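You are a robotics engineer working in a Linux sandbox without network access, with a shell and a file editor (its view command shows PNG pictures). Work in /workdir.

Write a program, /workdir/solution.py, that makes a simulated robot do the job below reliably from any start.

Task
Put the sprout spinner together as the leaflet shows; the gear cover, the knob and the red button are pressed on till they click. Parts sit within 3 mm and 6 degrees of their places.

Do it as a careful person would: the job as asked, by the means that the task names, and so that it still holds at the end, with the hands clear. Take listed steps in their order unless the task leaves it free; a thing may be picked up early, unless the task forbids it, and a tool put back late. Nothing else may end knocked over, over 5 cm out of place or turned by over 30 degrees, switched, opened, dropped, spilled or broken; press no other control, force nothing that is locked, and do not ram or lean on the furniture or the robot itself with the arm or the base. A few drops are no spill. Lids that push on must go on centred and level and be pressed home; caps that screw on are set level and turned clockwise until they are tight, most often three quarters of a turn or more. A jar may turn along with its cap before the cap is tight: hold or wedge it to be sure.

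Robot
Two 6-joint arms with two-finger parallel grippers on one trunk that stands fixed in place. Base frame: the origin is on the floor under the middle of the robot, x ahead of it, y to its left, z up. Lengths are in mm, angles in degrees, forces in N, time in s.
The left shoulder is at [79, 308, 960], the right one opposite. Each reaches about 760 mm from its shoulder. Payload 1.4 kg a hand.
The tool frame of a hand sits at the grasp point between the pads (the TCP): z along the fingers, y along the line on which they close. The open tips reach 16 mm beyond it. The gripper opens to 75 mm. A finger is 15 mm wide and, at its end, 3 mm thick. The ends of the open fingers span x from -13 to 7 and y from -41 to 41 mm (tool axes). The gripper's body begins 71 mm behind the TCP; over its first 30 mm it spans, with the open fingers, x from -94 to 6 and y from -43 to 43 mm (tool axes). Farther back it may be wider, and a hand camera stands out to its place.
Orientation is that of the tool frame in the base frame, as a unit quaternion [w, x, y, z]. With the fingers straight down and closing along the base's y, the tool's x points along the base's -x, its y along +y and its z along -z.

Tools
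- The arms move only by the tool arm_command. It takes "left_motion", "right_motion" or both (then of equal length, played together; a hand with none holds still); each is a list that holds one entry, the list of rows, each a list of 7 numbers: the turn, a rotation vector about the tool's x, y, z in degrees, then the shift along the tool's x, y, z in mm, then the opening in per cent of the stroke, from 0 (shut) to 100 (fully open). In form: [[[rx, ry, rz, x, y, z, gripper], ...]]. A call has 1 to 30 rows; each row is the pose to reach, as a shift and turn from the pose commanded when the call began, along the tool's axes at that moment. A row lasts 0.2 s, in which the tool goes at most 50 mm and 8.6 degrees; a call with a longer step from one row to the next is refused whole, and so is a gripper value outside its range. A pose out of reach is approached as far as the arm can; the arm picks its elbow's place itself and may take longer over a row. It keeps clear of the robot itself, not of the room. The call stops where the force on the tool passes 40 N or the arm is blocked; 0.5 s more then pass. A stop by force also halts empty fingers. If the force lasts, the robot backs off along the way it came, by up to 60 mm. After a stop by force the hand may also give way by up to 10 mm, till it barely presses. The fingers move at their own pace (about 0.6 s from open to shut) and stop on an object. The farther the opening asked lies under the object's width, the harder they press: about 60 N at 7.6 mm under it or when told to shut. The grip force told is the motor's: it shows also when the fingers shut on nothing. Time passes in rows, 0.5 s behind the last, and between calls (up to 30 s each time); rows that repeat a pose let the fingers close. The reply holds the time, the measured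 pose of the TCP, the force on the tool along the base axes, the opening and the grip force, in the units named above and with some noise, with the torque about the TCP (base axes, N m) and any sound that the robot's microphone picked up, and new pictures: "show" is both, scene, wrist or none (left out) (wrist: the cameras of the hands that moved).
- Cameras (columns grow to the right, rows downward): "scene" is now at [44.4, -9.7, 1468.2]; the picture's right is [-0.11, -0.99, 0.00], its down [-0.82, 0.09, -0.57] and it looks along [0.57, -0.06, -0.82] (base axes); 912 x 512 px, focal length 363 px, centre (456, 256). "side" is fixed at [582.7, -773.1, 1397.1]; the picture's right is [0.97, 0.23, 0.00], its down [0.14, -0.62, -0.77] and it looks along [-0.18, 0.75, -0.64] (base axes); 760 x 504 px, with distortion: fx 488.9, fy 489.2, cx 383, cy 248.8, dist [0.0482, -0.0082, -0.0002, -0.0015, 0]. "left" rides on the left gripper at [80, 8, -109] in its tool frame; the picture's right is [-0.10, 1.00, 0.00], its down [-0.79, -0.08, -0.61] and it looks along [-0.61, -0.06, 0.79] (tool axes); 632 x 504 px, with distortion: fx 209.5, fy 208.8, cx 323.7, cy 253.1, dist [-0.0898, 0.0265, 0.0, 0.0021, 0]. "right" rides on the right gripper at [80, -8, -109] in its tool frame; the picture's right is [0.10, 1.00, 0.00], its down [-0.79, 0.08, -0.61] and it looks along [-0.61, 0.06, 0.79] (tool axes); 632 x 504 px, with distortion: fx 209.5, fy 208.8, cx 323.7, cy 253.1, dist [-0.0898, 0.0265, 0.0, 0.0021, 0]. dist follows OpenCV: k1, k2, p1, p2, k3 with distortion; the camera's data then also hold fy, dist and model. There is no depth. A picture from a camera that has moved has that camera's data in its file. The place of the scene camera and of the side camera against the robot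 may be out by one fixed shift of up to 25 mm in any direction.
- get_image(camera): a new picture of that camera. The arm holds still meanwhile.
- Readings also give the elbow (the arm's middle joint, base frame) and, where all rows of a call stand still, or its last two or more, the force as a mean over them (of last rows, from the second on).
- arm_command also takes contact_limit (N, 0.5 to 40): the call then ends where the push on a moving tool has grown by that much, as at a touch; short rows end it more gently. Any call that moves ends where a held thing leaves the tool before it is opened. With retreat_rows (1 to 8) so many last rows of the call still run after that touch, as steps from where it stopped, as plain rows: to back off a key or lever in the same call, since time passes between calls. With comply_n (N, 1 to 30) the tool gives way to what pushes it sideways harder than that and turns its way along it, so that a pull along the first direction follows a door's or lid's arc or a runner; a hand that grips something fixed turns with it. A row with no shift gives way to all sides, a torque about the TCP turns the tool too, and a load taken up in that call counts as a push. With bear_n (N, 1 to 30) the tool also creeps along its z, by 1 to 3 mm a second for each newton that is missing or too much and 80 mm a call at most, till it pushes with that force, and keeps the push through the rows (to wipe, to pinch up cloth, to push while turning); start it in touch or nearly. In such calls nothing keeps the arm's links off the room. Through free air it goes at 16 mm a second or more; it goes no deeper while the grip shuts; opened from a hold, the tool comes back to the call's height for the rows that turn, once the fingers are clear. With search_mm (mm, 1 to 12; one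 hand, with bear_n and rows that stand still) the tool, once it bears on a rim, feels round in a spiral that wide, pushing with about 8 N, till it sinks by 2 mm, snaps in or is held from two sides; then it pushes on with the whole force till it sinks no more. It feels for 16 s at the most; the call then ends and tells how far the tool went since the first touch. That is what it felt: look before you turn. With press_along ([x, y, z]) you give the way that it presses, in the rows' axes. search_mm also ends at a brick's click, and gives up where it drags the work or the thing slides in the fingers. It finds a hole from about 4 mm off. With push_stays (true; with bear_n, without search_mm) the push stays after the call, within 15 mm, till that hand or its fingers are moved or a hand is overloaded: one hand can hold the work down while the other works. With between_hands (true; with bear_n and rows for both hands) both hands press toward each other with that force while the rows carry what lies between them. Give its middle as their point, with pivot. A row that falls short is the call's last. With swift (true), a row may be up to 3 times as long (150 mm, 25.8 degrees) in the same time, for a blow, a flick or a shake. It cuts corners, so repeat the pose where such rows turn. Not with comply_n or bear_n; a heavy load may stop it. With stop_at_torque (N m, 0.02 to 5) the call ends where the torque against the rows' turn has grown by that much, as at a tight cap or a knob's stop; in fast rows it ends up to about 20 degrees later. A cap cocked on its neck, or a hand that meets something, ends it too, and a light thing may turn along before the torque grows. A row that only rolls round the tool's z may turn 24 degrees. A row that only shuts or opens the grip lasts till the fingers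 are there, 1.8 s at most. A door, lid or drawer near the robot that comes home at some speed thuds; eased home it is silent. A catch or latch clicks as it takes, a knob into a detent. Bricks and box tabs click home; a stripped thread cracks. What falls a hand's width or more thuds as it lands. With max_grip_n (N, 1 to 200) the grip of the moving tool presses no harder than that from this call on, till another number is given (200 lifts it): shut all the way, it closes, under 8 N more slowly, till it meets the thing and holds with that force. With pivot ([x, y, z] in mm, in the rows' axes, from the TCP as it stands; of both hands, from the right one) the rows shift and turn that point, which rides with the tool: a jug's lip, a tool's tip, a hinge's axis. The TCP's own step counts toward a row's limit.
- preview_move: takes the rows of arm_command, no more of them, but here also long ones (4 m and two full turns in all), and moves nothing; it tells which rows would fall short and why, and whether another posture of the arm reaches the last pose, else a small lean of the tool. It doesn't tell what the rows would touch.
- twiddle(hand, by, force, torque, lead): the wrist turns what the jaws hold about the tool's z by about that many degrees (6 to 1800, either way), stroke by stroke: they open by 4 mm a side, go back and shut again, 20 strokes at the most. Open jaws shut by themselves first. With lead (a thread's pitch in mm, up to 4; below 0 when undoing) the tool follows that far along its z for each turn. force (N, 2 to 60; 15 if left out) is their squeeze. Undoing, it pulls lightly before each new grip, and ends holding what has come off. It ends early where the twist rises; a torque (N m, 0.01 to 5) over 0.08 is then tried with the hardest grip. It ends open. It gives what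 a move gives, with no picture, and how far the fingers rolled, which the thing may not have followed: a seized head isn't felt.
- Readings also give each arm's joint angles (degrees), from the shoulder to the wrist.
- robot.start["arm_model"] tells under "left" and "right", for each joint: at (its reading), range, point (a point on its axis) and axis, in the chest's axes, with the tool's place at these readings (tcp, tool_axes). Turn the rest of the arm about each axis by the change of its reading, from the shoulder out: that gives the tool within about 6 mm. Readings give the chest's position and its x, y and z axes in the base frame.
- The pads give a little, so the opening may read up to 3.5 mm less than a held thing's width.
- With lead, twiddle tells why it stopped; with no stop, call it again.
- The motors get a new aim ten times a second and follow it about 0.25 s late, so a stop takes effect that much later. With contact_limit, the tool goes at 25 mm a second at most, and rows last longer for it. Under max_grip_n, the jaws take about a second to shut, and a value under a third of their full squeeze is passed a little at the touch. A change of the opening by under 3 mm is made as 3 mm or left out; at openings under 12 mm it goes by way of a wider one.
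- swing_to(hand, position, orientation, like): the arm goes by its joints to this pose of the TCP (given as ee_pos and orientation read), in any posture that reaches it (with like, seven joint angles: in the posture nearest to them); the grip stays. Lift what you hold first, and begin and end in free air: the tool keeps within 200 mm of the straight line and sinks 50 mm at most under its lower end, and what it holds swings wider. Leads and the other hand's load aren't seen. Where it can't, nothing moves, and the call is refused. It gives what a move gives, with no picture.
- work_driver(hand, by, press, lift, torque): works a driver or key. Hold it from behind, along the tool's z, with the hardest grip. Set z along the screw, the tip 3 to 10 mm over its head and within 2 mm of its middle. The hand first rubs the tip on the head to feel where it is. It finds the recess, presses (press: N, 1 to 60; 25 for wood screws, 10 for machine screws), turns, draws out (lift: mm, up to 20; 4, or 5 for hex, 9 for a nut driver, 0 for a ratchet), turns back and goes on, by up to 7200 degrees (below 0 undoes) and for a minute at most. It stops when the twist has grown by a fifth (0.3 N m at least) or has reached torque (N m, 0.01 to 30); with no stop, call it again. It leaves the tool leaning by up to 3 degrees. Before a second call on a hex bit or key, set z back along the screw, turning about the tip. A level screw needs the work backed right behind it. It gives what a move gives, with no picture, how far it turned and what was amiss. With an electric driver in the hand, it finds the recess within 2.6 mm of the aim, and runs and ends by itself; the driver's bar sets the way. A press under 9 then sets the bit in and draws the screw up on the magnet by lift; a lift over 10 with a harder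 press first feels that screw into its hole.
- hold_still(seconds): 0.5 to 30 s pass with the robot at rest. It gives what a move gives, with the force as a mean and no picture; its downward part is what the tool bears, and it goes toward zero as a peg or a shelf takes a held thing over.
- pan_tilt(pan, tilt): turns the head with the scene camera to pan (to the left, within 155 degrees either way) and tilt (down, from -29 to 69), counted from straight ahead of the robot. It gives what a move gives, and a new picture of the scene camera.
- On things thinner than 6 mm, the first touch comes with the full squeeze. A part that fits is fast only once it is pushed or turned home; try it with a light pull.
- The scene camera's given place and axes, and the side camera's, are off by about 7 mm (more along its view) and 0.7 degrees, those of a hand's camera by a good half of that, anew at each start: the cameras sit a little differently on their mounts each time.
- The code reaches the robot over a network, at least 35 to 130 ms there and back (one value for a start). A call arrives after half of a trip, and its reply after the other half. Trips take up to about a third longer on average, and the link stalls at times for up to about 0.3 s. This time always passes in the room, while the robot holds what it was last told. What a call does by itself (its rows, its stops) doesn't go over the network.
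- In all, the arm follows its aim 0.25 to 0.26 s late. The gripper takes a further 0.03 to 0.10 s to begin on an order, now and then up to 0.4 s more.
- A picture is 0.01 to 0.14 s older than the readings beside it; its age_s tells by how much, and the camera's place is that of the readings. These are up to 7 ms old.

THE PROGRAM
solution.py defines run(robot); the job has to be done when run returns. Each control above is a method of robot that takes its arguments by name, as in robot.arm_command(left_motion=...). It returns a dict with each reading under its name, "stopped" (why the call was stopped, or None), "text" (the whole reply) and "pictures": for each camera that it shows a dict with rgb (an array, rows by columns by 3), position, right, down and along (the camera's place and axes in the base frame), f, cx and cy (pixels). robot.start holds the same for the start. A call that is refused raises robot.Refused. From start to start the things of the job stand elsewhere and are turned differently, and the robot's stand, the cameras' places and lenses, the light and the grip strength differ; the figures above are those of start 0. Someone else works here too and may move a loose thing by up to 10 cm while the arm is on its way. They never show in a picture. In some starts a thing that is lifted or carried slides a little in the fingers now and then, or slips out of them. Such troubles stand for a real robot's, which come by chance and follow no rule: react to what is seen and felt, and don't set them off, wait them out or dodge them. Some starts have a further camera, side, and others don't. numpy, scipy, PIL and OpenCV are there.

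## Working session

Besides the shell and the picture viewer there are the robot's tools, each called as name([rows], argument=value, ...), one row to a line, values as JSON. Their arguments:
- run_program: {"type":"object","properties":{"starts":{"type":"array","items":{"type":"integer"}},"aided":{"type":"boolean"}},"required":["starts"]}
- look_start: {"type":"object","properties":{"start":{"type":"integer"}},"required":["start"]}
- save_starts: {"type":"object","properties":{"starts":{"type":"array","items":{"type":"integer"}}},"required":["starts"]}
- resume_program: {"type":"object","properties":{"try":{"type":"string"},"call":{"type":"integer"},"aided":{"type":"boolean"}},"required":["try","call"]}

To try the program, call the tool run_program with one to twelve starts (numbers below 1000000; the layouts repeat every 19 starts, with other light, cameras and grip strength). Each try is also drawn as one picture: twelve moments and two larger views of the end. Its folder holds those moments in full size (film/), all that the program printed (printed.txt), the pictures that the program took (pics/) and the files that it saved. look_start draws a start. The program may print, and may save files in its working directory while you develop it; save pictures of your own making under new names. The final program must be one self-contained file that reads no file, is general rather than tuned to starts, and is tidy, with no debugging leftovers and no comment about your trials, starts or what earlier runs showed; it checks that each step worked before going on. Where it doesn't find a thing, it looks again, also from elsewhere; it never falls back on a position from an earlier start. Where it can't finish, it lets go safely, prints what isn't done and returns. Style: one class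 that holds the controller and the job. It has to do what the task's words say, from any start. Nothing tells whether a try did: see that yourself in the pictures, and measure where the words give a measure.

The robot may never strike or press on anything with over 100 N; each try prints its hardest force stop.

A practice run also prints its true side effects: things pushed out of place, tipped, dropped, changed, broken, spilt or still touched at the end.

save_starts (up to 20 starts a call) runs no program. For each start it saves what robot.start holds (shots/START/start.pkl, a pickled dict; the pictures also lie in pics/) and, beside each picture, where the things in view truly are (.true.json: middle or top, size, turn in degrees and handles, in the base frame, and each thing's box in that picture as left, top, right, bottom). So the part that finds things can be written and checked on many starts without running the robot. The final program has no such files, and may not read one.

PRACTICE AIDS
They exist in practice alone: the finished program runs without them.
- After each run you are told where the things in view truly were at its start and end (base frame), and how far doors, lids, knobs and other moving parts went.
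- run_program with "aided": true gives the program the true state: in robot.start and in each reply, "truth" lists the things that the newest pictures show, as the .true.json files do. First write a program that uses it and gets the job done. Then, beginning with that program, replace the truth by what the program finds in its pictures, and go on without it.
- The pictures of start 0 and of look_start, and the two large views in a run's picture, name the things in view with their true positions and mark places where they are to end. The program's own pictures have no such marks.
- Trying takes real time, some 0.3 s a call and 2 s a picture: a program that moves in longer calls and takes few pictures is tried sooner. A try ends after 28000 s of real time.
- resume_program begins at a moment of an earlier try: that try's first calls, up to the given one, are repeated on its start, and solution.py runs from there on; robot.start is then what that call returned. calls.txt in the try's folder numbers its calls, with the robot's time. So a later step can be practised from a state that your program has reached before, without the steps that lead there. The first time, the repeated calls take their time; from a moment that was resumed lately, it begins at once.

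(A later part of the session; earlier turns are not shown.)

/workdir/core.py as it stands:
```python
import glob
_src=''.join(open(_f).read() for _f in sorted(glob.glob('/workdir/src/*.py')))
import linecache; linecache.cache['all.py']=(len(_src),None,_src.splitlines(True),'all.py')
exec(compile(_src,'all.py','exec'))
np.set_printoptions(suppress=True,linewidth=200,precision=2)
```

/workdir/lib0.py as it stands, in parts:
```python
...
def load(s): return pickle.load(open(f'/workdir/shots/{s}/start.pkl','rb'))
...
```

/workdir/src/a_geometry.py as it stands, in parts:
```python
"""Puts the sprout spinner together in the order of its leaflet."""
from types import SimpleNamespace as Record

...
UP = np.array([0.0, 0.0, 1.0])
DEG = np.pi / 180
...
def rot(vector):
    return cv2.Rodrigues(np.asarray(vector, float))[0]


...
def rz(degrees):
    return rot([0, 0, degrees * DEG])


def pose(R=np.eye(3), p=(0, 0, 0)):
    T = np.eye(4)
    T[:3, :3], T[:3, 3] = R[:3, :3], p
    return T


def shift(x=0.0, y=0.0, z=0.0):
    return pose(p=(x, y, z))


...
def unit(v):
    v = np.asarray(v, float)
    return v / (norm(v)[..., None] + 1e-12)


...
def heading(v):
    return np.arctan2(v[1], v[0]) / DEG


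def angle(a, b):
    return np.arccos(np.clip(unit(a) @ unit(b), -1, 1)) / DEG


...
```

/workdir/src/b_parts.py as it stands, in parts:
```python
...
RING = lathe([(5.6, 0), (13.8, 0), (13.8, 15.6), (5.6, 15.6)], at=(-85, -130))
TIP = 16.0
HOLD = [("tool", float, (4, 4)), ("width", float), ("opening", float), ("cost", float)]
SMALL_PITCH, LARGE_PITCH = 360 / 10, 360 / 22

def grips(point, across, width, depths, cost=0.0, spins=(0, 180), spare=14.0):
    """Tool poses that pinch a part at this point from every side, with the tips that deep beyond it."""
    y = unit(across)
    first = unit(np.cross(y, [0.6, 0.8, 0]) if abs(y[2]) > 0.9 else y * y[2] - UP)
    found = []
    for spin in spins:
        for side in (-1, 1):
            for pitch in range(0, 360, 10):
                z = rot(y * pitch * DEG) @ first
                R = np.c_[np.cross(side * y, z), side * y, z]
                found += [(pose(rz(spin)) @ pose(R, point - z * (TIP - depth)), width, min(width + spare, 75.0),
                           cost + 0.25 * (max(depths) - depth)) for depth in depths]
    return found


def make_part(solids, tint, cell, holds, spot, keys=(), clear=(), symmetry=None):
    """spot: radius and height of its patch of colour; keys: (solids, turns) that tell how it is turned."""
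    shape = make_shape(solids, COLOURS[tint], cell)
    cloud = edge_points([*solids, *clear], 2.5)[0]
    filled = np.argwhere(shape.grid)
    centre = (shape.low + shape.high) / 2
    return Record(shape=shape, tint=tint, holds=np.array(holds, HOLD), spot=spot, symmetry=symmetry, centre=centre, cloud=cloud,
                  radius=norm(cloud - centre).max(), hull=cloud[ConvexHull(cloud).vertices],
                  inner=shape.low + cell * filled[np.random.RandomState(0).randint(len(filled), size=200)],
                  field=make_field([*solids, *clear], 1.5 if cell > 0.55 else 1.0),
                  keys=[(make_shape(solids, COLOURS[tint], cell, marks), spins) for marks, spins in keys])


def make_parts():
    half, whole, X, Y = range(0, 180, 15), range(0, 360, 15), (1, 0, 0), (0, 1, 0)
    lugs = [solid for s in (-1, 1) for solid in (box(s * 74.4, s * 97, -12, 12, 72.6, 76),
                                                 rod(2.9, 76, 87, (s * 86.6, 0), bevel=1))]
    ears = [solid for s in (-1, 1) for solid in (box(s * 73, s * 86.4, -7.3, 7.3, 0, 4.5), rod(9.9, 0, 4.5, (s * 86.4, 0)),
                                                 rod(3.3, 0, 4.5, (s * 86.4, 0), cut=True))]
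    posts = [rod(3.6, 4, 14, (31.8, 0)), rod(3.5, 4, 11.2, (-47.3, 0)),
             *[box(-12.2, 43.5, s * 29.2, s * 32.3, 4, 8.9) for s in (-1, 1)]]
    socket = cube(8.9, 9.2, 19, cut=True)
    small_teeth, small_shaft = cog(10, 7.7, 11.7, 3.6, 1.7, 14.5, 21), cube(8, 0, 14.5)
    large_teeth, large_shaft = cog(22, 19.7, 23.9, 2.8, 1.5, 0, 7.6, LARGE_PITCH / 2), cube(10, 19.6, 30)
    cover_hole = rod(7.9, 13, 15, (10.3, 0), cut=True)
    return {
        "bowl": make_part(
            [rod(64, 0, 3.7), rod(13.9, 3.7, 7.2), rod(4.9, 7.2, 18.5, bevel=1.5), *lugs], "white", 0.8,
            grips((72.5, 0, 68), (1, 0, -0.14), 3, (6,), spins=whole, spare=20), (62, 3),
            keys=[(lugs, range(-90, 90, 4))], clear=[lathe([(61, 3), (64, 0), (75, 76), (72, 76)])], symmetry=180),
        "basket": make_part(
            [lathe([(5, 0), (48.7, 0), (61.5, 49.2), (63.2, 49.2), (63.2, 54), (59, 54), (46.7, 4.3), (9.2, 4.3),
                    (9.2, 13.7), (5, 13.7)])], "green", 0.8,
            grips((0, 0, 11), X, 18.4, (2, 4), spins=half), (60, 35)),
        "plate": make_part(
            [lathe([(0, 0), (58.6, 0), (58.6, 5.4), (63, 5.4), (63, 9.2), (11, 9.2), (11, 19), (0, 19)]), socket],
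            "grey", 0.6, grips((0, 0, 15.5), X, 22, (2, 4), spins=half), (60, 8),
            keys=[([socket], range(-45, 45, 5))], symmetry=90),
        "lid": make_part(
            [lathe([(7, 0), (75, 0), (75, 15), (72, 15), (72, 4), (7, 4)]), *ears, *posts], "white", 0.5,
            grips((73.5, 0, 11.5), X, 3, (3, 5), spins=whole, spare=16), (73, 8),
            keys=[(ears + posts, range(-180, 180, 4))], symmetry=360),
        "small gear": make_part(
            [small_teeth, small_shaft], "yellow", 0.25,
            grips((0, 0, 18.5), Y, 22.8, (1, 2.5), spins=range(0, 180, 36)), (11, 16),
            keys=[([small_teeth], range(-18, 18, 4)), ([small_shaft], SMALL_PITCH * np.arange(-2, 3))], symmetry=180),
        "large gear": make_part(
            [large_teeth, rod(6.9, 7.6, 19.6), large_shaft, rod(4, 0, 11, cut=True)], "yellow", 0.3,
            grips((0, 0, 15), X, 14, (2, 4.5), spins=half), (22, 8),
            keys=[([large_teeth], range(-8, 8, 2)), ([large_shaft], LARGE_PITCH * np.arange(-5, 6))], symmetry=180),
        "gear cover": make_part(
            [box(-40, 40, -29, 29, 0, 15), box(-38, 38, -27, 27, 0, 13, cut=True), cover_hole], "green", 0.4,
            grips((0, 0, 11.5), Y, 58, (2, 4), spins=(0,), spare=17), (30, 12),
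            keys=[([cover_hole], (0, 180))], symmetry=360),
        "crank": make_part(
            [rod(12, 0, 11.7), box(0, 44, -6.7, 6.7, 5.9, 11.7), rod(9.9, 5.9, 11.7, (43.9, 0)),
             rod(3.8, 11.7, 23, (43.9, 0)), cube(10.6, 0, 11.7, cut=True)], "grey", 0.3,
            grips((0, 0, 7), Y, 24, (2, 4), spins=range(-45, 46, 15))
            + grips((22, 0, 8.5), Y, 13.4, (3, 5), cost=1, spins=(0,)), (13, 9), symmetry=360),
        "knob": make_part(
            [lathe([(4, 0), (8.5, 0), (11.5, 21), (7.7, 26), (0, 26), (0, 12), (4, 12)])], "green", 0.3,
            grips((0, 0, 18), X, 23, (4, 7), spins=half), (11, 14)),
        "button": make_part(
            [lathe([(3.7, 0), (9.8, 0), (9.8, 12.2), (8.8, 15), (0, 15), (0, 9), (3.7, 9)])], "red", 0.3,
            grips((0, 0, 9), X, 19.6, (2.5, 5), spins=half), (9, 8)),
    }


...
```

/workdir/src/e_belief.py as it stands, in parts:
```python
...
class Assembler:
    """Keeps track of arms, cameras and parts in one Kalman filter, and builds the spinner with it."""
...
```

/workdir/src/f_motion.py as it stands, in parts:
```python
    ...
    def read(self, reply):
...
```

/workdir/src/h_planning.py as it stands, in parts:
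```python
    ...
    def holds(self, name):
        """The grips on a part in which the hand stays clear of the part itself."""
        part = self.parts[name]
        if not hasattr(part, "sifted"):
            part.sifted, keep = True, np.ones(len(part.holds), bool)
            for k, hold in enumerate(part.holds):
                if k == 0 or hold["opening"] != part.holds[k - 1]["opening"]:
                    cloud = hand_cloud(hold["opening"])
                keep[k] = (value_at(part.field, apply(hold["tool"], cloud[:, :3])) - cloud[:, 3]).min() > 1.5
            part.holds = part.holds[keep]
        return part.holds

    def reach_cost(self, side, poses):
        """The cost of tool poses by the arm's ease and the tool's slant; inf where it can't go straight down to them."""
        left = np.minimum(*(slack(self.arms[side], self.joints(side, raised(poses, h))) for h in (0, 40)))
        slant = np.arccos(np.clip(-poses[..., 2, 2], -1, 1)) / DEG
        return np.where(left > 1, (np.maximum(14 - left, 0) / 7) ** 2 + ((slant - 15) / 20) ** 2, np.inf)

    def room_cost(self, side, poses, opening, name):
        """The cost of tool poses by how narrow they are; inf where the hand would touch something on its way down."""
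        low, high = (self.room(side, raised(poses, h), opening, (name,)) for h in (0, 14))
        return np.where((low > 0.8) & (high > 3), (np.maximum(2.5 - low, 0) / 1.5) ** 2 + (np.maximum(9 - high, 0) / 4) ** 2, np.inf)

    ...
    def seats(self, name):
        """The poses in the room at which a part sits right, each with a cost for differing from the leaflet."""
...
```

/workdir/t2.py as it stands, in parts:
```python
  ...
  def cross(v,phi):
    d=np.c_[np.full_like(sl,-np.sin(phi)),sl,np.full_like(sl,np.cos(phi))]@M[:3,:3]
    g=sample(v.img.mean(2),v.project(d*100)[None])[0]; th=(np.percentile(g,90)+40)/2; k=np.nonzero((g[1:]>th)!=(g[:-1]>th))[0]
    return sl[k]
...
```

```bash
cd /workdir; export OMP_NUM_THREADS=1; df -h . | tail -1; du -sh runs v shots; ls runs/006_start2 runs/006_start2/pics | head -20; head -5 runs/006_start2/calls.txt; cat > t15.py <<'EOF'
from core import *; from lib0 import load,truth; import time,sys
NAMES={'bowl':'spinner bowl','basket':'spinner basket','plate':'drive plate','lid':'spinner lid','small gear':'small gear','large gear':'large gear','gear cover':'gear cover','crank':'spinner crank','knob':'crank knob','button':'brake button'}
def place_cost(A,name,side):
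    holds=A.holds(name); poses,costs=map(np.array,zip(*A.seats(name)))
    if not A.parts[name].symmetry: poses,costs=poses[:1],costs[:1]
    ends=(poses@holds['tool'][:,None]); total=holds['cost'][:,None]+costs+A.reach_cost(side,ends)
    i,j=np.nonzero(total<12)
    if not len(i): return np.inf,0,0,0
    c=total[i,j]+A.room_cost(side,ends[i,j],holds['width'][0]+8,name); k=c.argmin(); z=ends[i[k],j[k]][:3,2]
    return c[k],angle(z,-UP),heading(z),(c<6).sum()
if __name__=='__main__':
    A=Assembler(Record(start=load(0))); A.add('board',None,shift(540,0,756),0)
    t=time.time(); print({k:len(A.holds(k)) for k in A.parts},time.time()-t)
    for x,y in ((440,0),(500,0),(574,0),(624,0)):
      for yaw in (0,45,90,135,180):
        A.known={'bowl'}; A.add('bowl',None,pose(rz(yaw),(x,y,756)),0); out=[]
        for name,s in SEATS.items():
            out.append(name[:3]+' '+'/'.join('%.1f(%d)'%(lambda r:(min(r[0],99),r[1]))(place_cost(A,name,side)) for side in SIDES))
            A.add(name,s.on,s.T@pose(rz(180*(name=='crank'))),0); A.known.add(name)
        print(x,y,yaw,' '.join(out),flush=True)
EOF
time python3 t15.py
```

```text
/dev/vda        252G  2.4G   79G   3% /
458M	runs
422M	v
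120M	shots
runs/006_start2:
calls.txt
film
film.png
pics
printed.txt
shots.pkl
solution.py

runs/006_start2/pics:
000_left.json
000_left.png
000_right.json
000_right.png
000_scene.json
000_scene.png
000_side.json
000_side.png
004_scene.json
004_scene.png
1 2.6 s arm_command
2 5.9 s arm_command
3 6.0 s get_image
4 9.9 s arm_command
5 11.9 s arm_command
{'bowl': 348, 'basket': 61, 'plate': 144, 'lid': 276, 'small gear': 720, 'large gear': 168, 'gear cover': 144, 'crank': 751, 'knob': 1728, 'button': 1728} 0.6625444889068604
440 0 0 bas 0.6(10)/0.6(10) pla 0.6(20)/0.6(20) lid 0.6(0)/0.6(0) sma 0.9(20)/0.9(20) lar 0.7(20)/0.7(20) gea 0.3(20)/0.3(20) cra 0.1(20)/0.1(20) kno 0.1(20)/0.1(20) but 0.1(10)/0.1(10)
440 0 45 bas 0.6(10)/0.6(10) pla 0.6(20)/0.6(20) lid 0.6(0)/0.6(0) sma 0.9(20)/0.9(20) lar 0.7(20)/0.8(20) gea 0.8(20)/0.3(20) cra 0.1(20)/0.6(30) kno 0.1(20)/0.1(20) but 0.1(10)/0.5(20)
440 0 90 bas 0.6(10)/0.6(10) pla 0.6(20)/0.6(20) lid 0.6(0)/0.6(0) sma 0.9(20)/0.9(20) lar 0.7(10)/0.7(20) gea 0.2(10)/0.3(20) cra 0.1(20)/0.1(20) kno 0.1(20)/0.1(20) but 2.0(20)/0.1(10)
440 0 135 bas 0.6(10)/0.6(10) pla 0.6(20)/0.6(20) lid 0.6(0)/0.6(0) sma 0.9(20)/0.9(20) lar 0.7(0)/0.7(20) gea 0.1(10)/1.6(10) cra 0.1(10)/0.1(20) kno 0.1(20)/0.1(20) but 3.1(20)/0.2(10)
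440 0 180 bas 0.6(10)/0.6(10) pla 0.6(20)/0.6(20) lid 0.6(0)/0.6(0) sma 0.9(20)/0.9(20) lar 0.7(10)/0.7(10) gea 0.1(10)/0.1(10) cra 0.1(10)/0.1(10) kno 0.1(20)/0.1(20) but 2.9(20)/2.9(20)
500 0 0 bas 0.6(20)/0.6(20) pla 1.0(20)/1.0(20) lid 0.6(10)/0.6(10) sma 99.0(30)/99.0(30) lar 4.0(30)/4.0(30) gea 1.2(30)/1.2(30) cra 0.7(30)/0.7(30) kno 0.6(30)/0.6(30) but 0.3(10)/0.3(10)
500 0 45 bas 0.6(20)/0.6(20) pla 1.0(20)/1.0(20) lid 0.6(10)/0.6(20) sma 1.9(20)/1.9(20) lar 2.2(30)/8.0(30) gea 99.0(0)/1.0(30) cra 1.6(40)/1.2(30) kno 0.6(30)/0.6(30) but 1.5(30)/0.5(20)
500 0 90 bas 0.6(20)/0.6(20) pla 1.0(20)/1.0(20) lid 0.6(10)/0.6(10) sma 99.0(30)/99.0(30) lar 0.7(20)/6.4(30) gea 1.3(30)/2.0(40) cra 0.6(30)/0.6(30) kno 0.6(30)/0.6(30) but 5.0(50)/1.0(30)
500 0 135 bas 0.6(20)/0.6(20) pla 1.0(20)/1.0(20) lid 0.6(20)/0.6(10) sma 1.9(20)/1.9(20) lar 0.7(20)/1.3(30) gea 0.3(20)/99.0(0) cra 0.1(20)/1.0(30) kno 0.6(30)/0.6(30) but 99.0(50)/2.4(20)
500 0 180 bas 0.6(20)/0.6(20) pla 1.0(20)/1.0(20) lid 0.6(10)/0.6(10) sma 99.0(30)/99.0(30) lar 0.7(20)/0.7(20) gea 1.0(30)/1.0(30) cra 0.1(20)/0.1(20) kno 0.6(30)/0.6(30) but 8.1(60)/8.1(60)
574 0 0 bas 99.0(0)/99.0(0) pla 99.0(0)/99.0(0) lid 99.0(0)/99.0(0) sma 99.0(40)/99.0(40) lar 99.0(0)/99.0(0) gea 3.5(50)/3.5(50) cra 3.1(50)/3.1(50) kno 1.6(40)/1.6(40) but 1.0(30)/1.0(30)
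574 0 45 bas 99.0(0)/99.0(0) pla 99.0(0)/99.0(0) lid 99.0(0)/99.0(0) sma 99.0(40)/99.0(40) lar 99.0(0)/99.0(0) gea 99.0(0)/3.3(40) cra 10.9(80)/2.9(40) kno 1.6(40)/1.6(40) but 2.3(40)/1.0(30)
574 0 90 bas 99.0(0)/99.0(0) pla 99.0(0)/99.0(0) lid 99.0(0)/99.0(0) sma 99.0(40)/99.0(40) lar 99.0(0)/99.0(0) gea 7.6(60)/8.0(70) cra 1.6(40)/4.3(50) kno 2.0(40)/1.6(40) but 7.1(60)/2.2(40)
574 0 135 bas 99.0(0)/99.0(0) pla 99.0(0)/99.0(0) lid 99.0(0)/99.0(0) sma 99.0(40)/99.0(40) lar 3.3(30)/99.0(0) gea 2.0(40)/99.0(0) cra 1.2(30)/2.6(40) kno 3.1(50)/1.7(40) but 99.0(79)/5.0(50)
574 0 180 bas 99.0(0)/99.0(0) pla 99.0(0)/99.0(0) lid 99.0(0)/99.0(0) sma 99.0(40)/99.0(40) lar 3.8(30)/3.8(30) gea 2.0(40)/2.0(40) cra 1.6(40)/1.6(40) kno 2.8(40)/2.8(40) but 99.0(60)/99.0(79)
624 0 0 bas 99.0(0)/99.0(0) pla 99.0(0)/99.0(0) lid 99.0(0)/99.0(0) sma 99.0(50)/99.0(50) lar 99.0(0)/99.0(0) gea 5.5(60)/5.5(60) cra 5.1(60)/5.1(60) kno 3.1(50)/3.1(50) but 2.2(40)/2.2(40)
624 0 45 bas 99.0(0)/99.0(0) pla 99.0(0)/99.0(0) lid 99.0(0)/99.0(0) sma 99.0(50)/99.0(50) lar 99.0(0)/99.0(0) gea 99.0(0)/5.4(50) cra 99.0(0)/4.7(50) kno 3.1(50)/3.1(50) but 3.8(50)/2.2(40)
624 0 90 bas 99.0(0)/99.0(0) pla 99.0(0)/99.0(0) lid 99.0(0)/99.0(0) sma 99.0(50)/99.0(50) lar 99.0(0)/99.0(0) gea 99.0(0)/99.0(0) cra 3.6(50)/99.0(0) kno 3.3(50)/3.1(50) but 8.1(60)/3.7(50)
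624 0 135 bas 99.0(0)/99.0(0) pla 99.0(0)/99.0(0) lid 99.0(0)/99.0(0) sma 99.0(50)/99.0(50) lar 99.0(0)/99.0(0) gea 3.5(50)/99.0(0) cra 1.8(40)/3.9(50) kno 4.2(50)/3.2(50) but 99.0(79)/7.0(60)
624 0 180 bas 99.0(0)/99.0(0) pla 99.0(0)/99.0(0) lid 99.0(0)/99.0(0) sma 99.0(50)/99.0(50) lar 99.0(0)/99.0(0) gea 3.5(50)/3.5(50) cra 2.0(40)/2.0(40) kno 4.0(50)/4.0(50) but 99.0(69)/99.0(69)
real	0m21.892s
user	0m21.357s
sys	0m0.247s
```

```bash
cd /workdir; python3 - <<'EOF'
s=open('src/b_parts.py').read()
a=s.index('def grips('); b=s.index('def make_part(')
s=s[:a]+'''def grips(face, width, gaps, spins, across=(1, 0, 0), x=0.0, cost=0.0, spare=14.0):
    """Tool poses that pinch a part from every side along an upright line, the tips a gap short of the face's far end."""
    y = unit(across)
    line, found = unit(UP - y * y[2]), []
    for side, pitch, short in product((-1, 1), range(0, 360, 10), gaps):
        z = rot(y * pitch * DEG) @ -line
        R, from_above = np.c_[np.cross(side * y, z), side * y, z], z @ line < 1e-6
        lowest = 6 * abs(z @ line) + 6.5 * abs(R[:, 0] @ line)
        pad = x * np.eye(3)[0] + line * (face[0] + short + lowest if from_above else face[1] - short - lowest)
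        found += [(pose(rz(spin)) @ pose(R, pad - R @ PAD), width, min(width + spare, 75.0), cost + 0.25 * (short - gaps[0]))
                  for spin in spins]
    return found


'''+s[b:]
s=s.replace("TIP = 16.0\n","PAD = np.array([0.5, 0, 10])\n")
s=s.replace("half, whole, X, Y = range(0, 180, 15), range(0, 360, 15), (1, 0, 0), (0, 1, 0)","half, whole = range(0, 180, 15), range(0, 360, 15)")
for o,n in [("grips((72.5, 0, 68), (1, 0, -0.14), 3, (6,), spins=whole, spare=20)","grips((52, 76), 3, (2, 9), whole, across=(1, 0, -0.145), x=62.5, spare=20)"),
("grips((0, 0, 11), X, 18.4, (2, 4), spins=half)","grips((4.3, 13.7), 18.4, (2.2, 3.5), half)"),
("grips((0, 0, 15.5), X, 22, (2, 4), spins=half)","grips((9.2, 19), 22, (2.2, 3.5), half)"),
("grips((73.5, 0, 11.5), X, 3, (3, 5), spins=whole, spare=16)","grips((4, 15), 3, (2.2,), whole, x=73.5, spare=16)"),
("grips((0, 0, 18.5), Y, 22.8, (1, 2.5), spins=range(0, 180, 36))","grips((14.5, 21), 22.8, (1.8,), range(18, 180, 36))"),
("grips((0, 0, 15), X, 14, (2, 4.5), spins=half)","grips((7.6, 19.6), 14, (2.2, 4), half)"),
("grips((0, 0, 11.5), Y, 58, (2, 4), spins=(0,), spare=17)","grips((0, 15), 58, (7,), (90,), spare=17)"),
('''grips((0, 0, 7), Y, 24, (2, 4), spins=range(-45, 46, 15))
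            + grips((22, 0, 8.5), Y, 13.4, (3, 5), cost=1, spins=(0,))''','''grips((0, 11.7), 24, (2.2, 4), range(45, 136, 15))
            + grips((0, 11.7), 13.4, (2.2, 4), (0,), across=(0, 1, 0), x=22, cost=1)'''),
("grips((0, 0, 18), X, 23, (4, 7), spins=half)","grips((6, 26), 23, (4, 8), half)"),
("grips((0, 0, 9), X, 19.6, (2.5, 5), spins=half)","grips((0, 15), 19.6, (3.5, 6), half)")]:
    assert o in s,o
    s=s.replace(o,n)
open('src/b_parts.py','w').write(s)
s=open('src/a_geometry.py').read()
s=s.replace("from types import","from itertools import product\nfrom types import")
open('src/a_geometry.py','w').write(s)
s=open('src/h_planning.py').read()
s=s.replace("cloud[:, 3]).min() > 1.5","cloud[:, 3]).min() > 0.9").replace("(low > 0.8)","(low > 0.4)").replace("np.maximum(2.5 - low, 0)","np.maximum(2 - low, 0)")
open('src/h_planning.py','w').write(s)
EOF
export OMP_NUM_THREADS=1; sed -i 's/for x,y in ((440,0).*/for x,y in ((470,0),(490,0),(510,0)):/; s/for yaw in (0,45,90,135,180)/for yaw in (-30,0,30,60,90)/' t15.py; time python3 t15.py
```

```text
{'bowl': 626, 'basket': 79, 'plate': 648, 'lid': 528, 'small gear': 360, 'large gear': 715, 'gear cover': 72, 'crank': 895, 'knob': 1728, 'button': 1728} 0.6350295543670654
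470 0 -30 bas 0.4(20)/0.4(20) pla 0.1(20)/0.1(20) lid 0.1(10)/0.1(10) sma 0.2(20)/0.2(20) lar 0.6(30)/0.6(30) gea 0.6(30)/0.6(20) cra 0.6(30)/0.6(30) kno 0.1(20)/0.4(20) but 0.1(20)/0.1(20)
470 0 0 bas 0.4(20)/0.4(20) pla 0.1(20)/0.1(20) lid 0.1(10)/0.1(10) sma 0.2(20)/0.2(20) lar 0.6(30)/0.6(30) gea 0.6(30)/0.6(30) cra 0.6(30)/0.6(30) kno 0.1(20)/0.1(20) but 0.1(20)/0.1(20)
470 0 30 bas 0.4(20)/0.4(20) pla 0.1(20)/0.1(20) lid 0.1(10)/0.1(10) sma 0.2(20)/0.2(20) lar 0.6(30)/0.6(30) gea 0.6(20)/0.6(30) cra 0.6(30)/0.6(30) kno 0.4(20)/0.1(20) but 0.1(20)/0.1(20)
470 0 60 bas 0.4(20)/0.4(20) pla 0.1(20)/0.1(20) lid 0.1(10)/0.1(10) sma 0.2(20)/0.2(20) lar 0.1(20)/0.6(30) gea 99.0(0)/0.6(30) cra 0.6(30)/0.6(30) kno 0.6(30)/0.1(20) but 0.9(20)/0.1(10)
470 0 90 bas 0.4(20)/0.4(20) pla 0.1(20)/0.1(20) lid 0.1(10)/0.1(10) sma 0.2(20)/0.2(20) lar 0.1(20)/0.6(30) gea 0.2(20)/0.6(30) cra 0.1(20)/0.6(30) kno 0.6(30)/0.2(20) but 3.4(30)/0.1(20)
490 0 -30 bas 0.4(20)/0.4(20) pla 0.2(20)/0.2(20) lid 0.1(10)/0.1(10) sma 0.7(30)/0.5(20) lar 0.6(30)/0.6(30) gea 0.6(30)/1.0(20) cra 0.6(30)/0.6(30) kno 0.4(20)/0.6(30) but 0.1(20)/0.1(20)
490 0 0 bas 0.4(20)/0.4(20) pla 0.2(20)/0.2(20) lid 0.1(10)/0.1(10) sma 0.7(30)/0.7(30) lar 0.6(30)/0.6(30) gea 0.6(30)/0.6(30) cra 0.6(30)/0.6(30) kno 0.6(30)/0.6(30) but 0.1(20)/0.1(20)
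490 0 30 bas 0.4(20)/0.4(20) pla 0.2(20)/0.2(20) lid 0.1(10)/0.1(10) sma 0.5(20)/0.7(30) lar 0.6(30)/0.6(30) gea 1.0(20)/0.6(30) cra 0.6(30)/0.6(30) kno 0.6(30)/0.4(20) but 0.1(20)/0.1(20)
490 0 60 bas 0.4(20)/0.4(20) pla 0.2(20)/0.2(20) lid 0.1(10)/0.1(10) sma 0.7(30)/0.5(20) lar 0.6(30)/0.6(30) gea 99.0(0)/0.6(30) cra 1.0(30)/0.6(30) kno 0.6(30)/0.5(20) but 2.1(40)/0.1(20)
490 0 90 bas 0.4(20)/0.4(20) pla 0.2(20)/0.2(20) lid 0.1(10)/0.1(10) sma 0.7(30)/0.7(30) lar 0.1(20)/0.6(30) gea 0.6(30)/1.6(40) cra 0.4(20)/0.6(30) kno 0.6(30)/0.6(30) but 5.0(50)/0.1(20)
510 0 -30 bas 0.7(20)/0.7(20) pla 0.6(30)/0.6(30) lid 0.1(10)/0.1(10) sma 0.7(30)/0.7(30) lar 1.6(40)/0.6(30) gea 0.6(30)/1.5(30) cra 1.6(40)/1.4(30) kno 0.6(30)/0.6(30) but 0.1(20)/0.6(30)
510 0 0 bas 0.7(20)/0.7(20) pla 0.6(30)/0.6(30) lid 0.1(10)/0.1(10) sma 0.7(30)/0.7(30) lar 1.3(30)/1.3(30) gea 1.6(40)/1.6(40) cra 1.6(40)/1.6(40) kno 0.6(30)/0.6(30) but 0.1(20)/0.1(20)
510 0 30 bas 0.7(20)/0.7(20) pla 0.6(30)/0.6(30) lid 0.1(10)/0.1(10) sma 0.7(30)/0.7(30) lar 0.6(30)/1.6(40) gea 1.5(30)/0.6(30) cra 1.4(30)/1.6(40) kno 0.6(30)/0.6(30) but 0.6(30)/0.1(20)
510 0 60 bas 0.7(20)/0.7(20) pla 0.6(30)/0.6(30) lid 0.1(10)/0.1(10) sma 0.7(30)/0.7(30) lar 0.6(30)/1.6(40) gea 99.0(0)/1.5(30) cra 2.0(40)/1.6(40) kno 0.6(30)/0.6(30) but 2.1(40)/0.1(20)
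510 0 90 bas 0.7(20)/0.7(20) pla 0.6(30)/0.6(30) lid 0.1(10)/0.1(10) sma 0.7(30)/0.7(30) lar 0.6(30)/0.6(30) gea 1.6(40)/2.2(40) cra 0.6(30)/1.5(30) kno 0.6(30)/0.6(30) but 5.0(50)/0.6(30)
real	0m46.537s
user	0m45.463s
sys	0m0.200s
```

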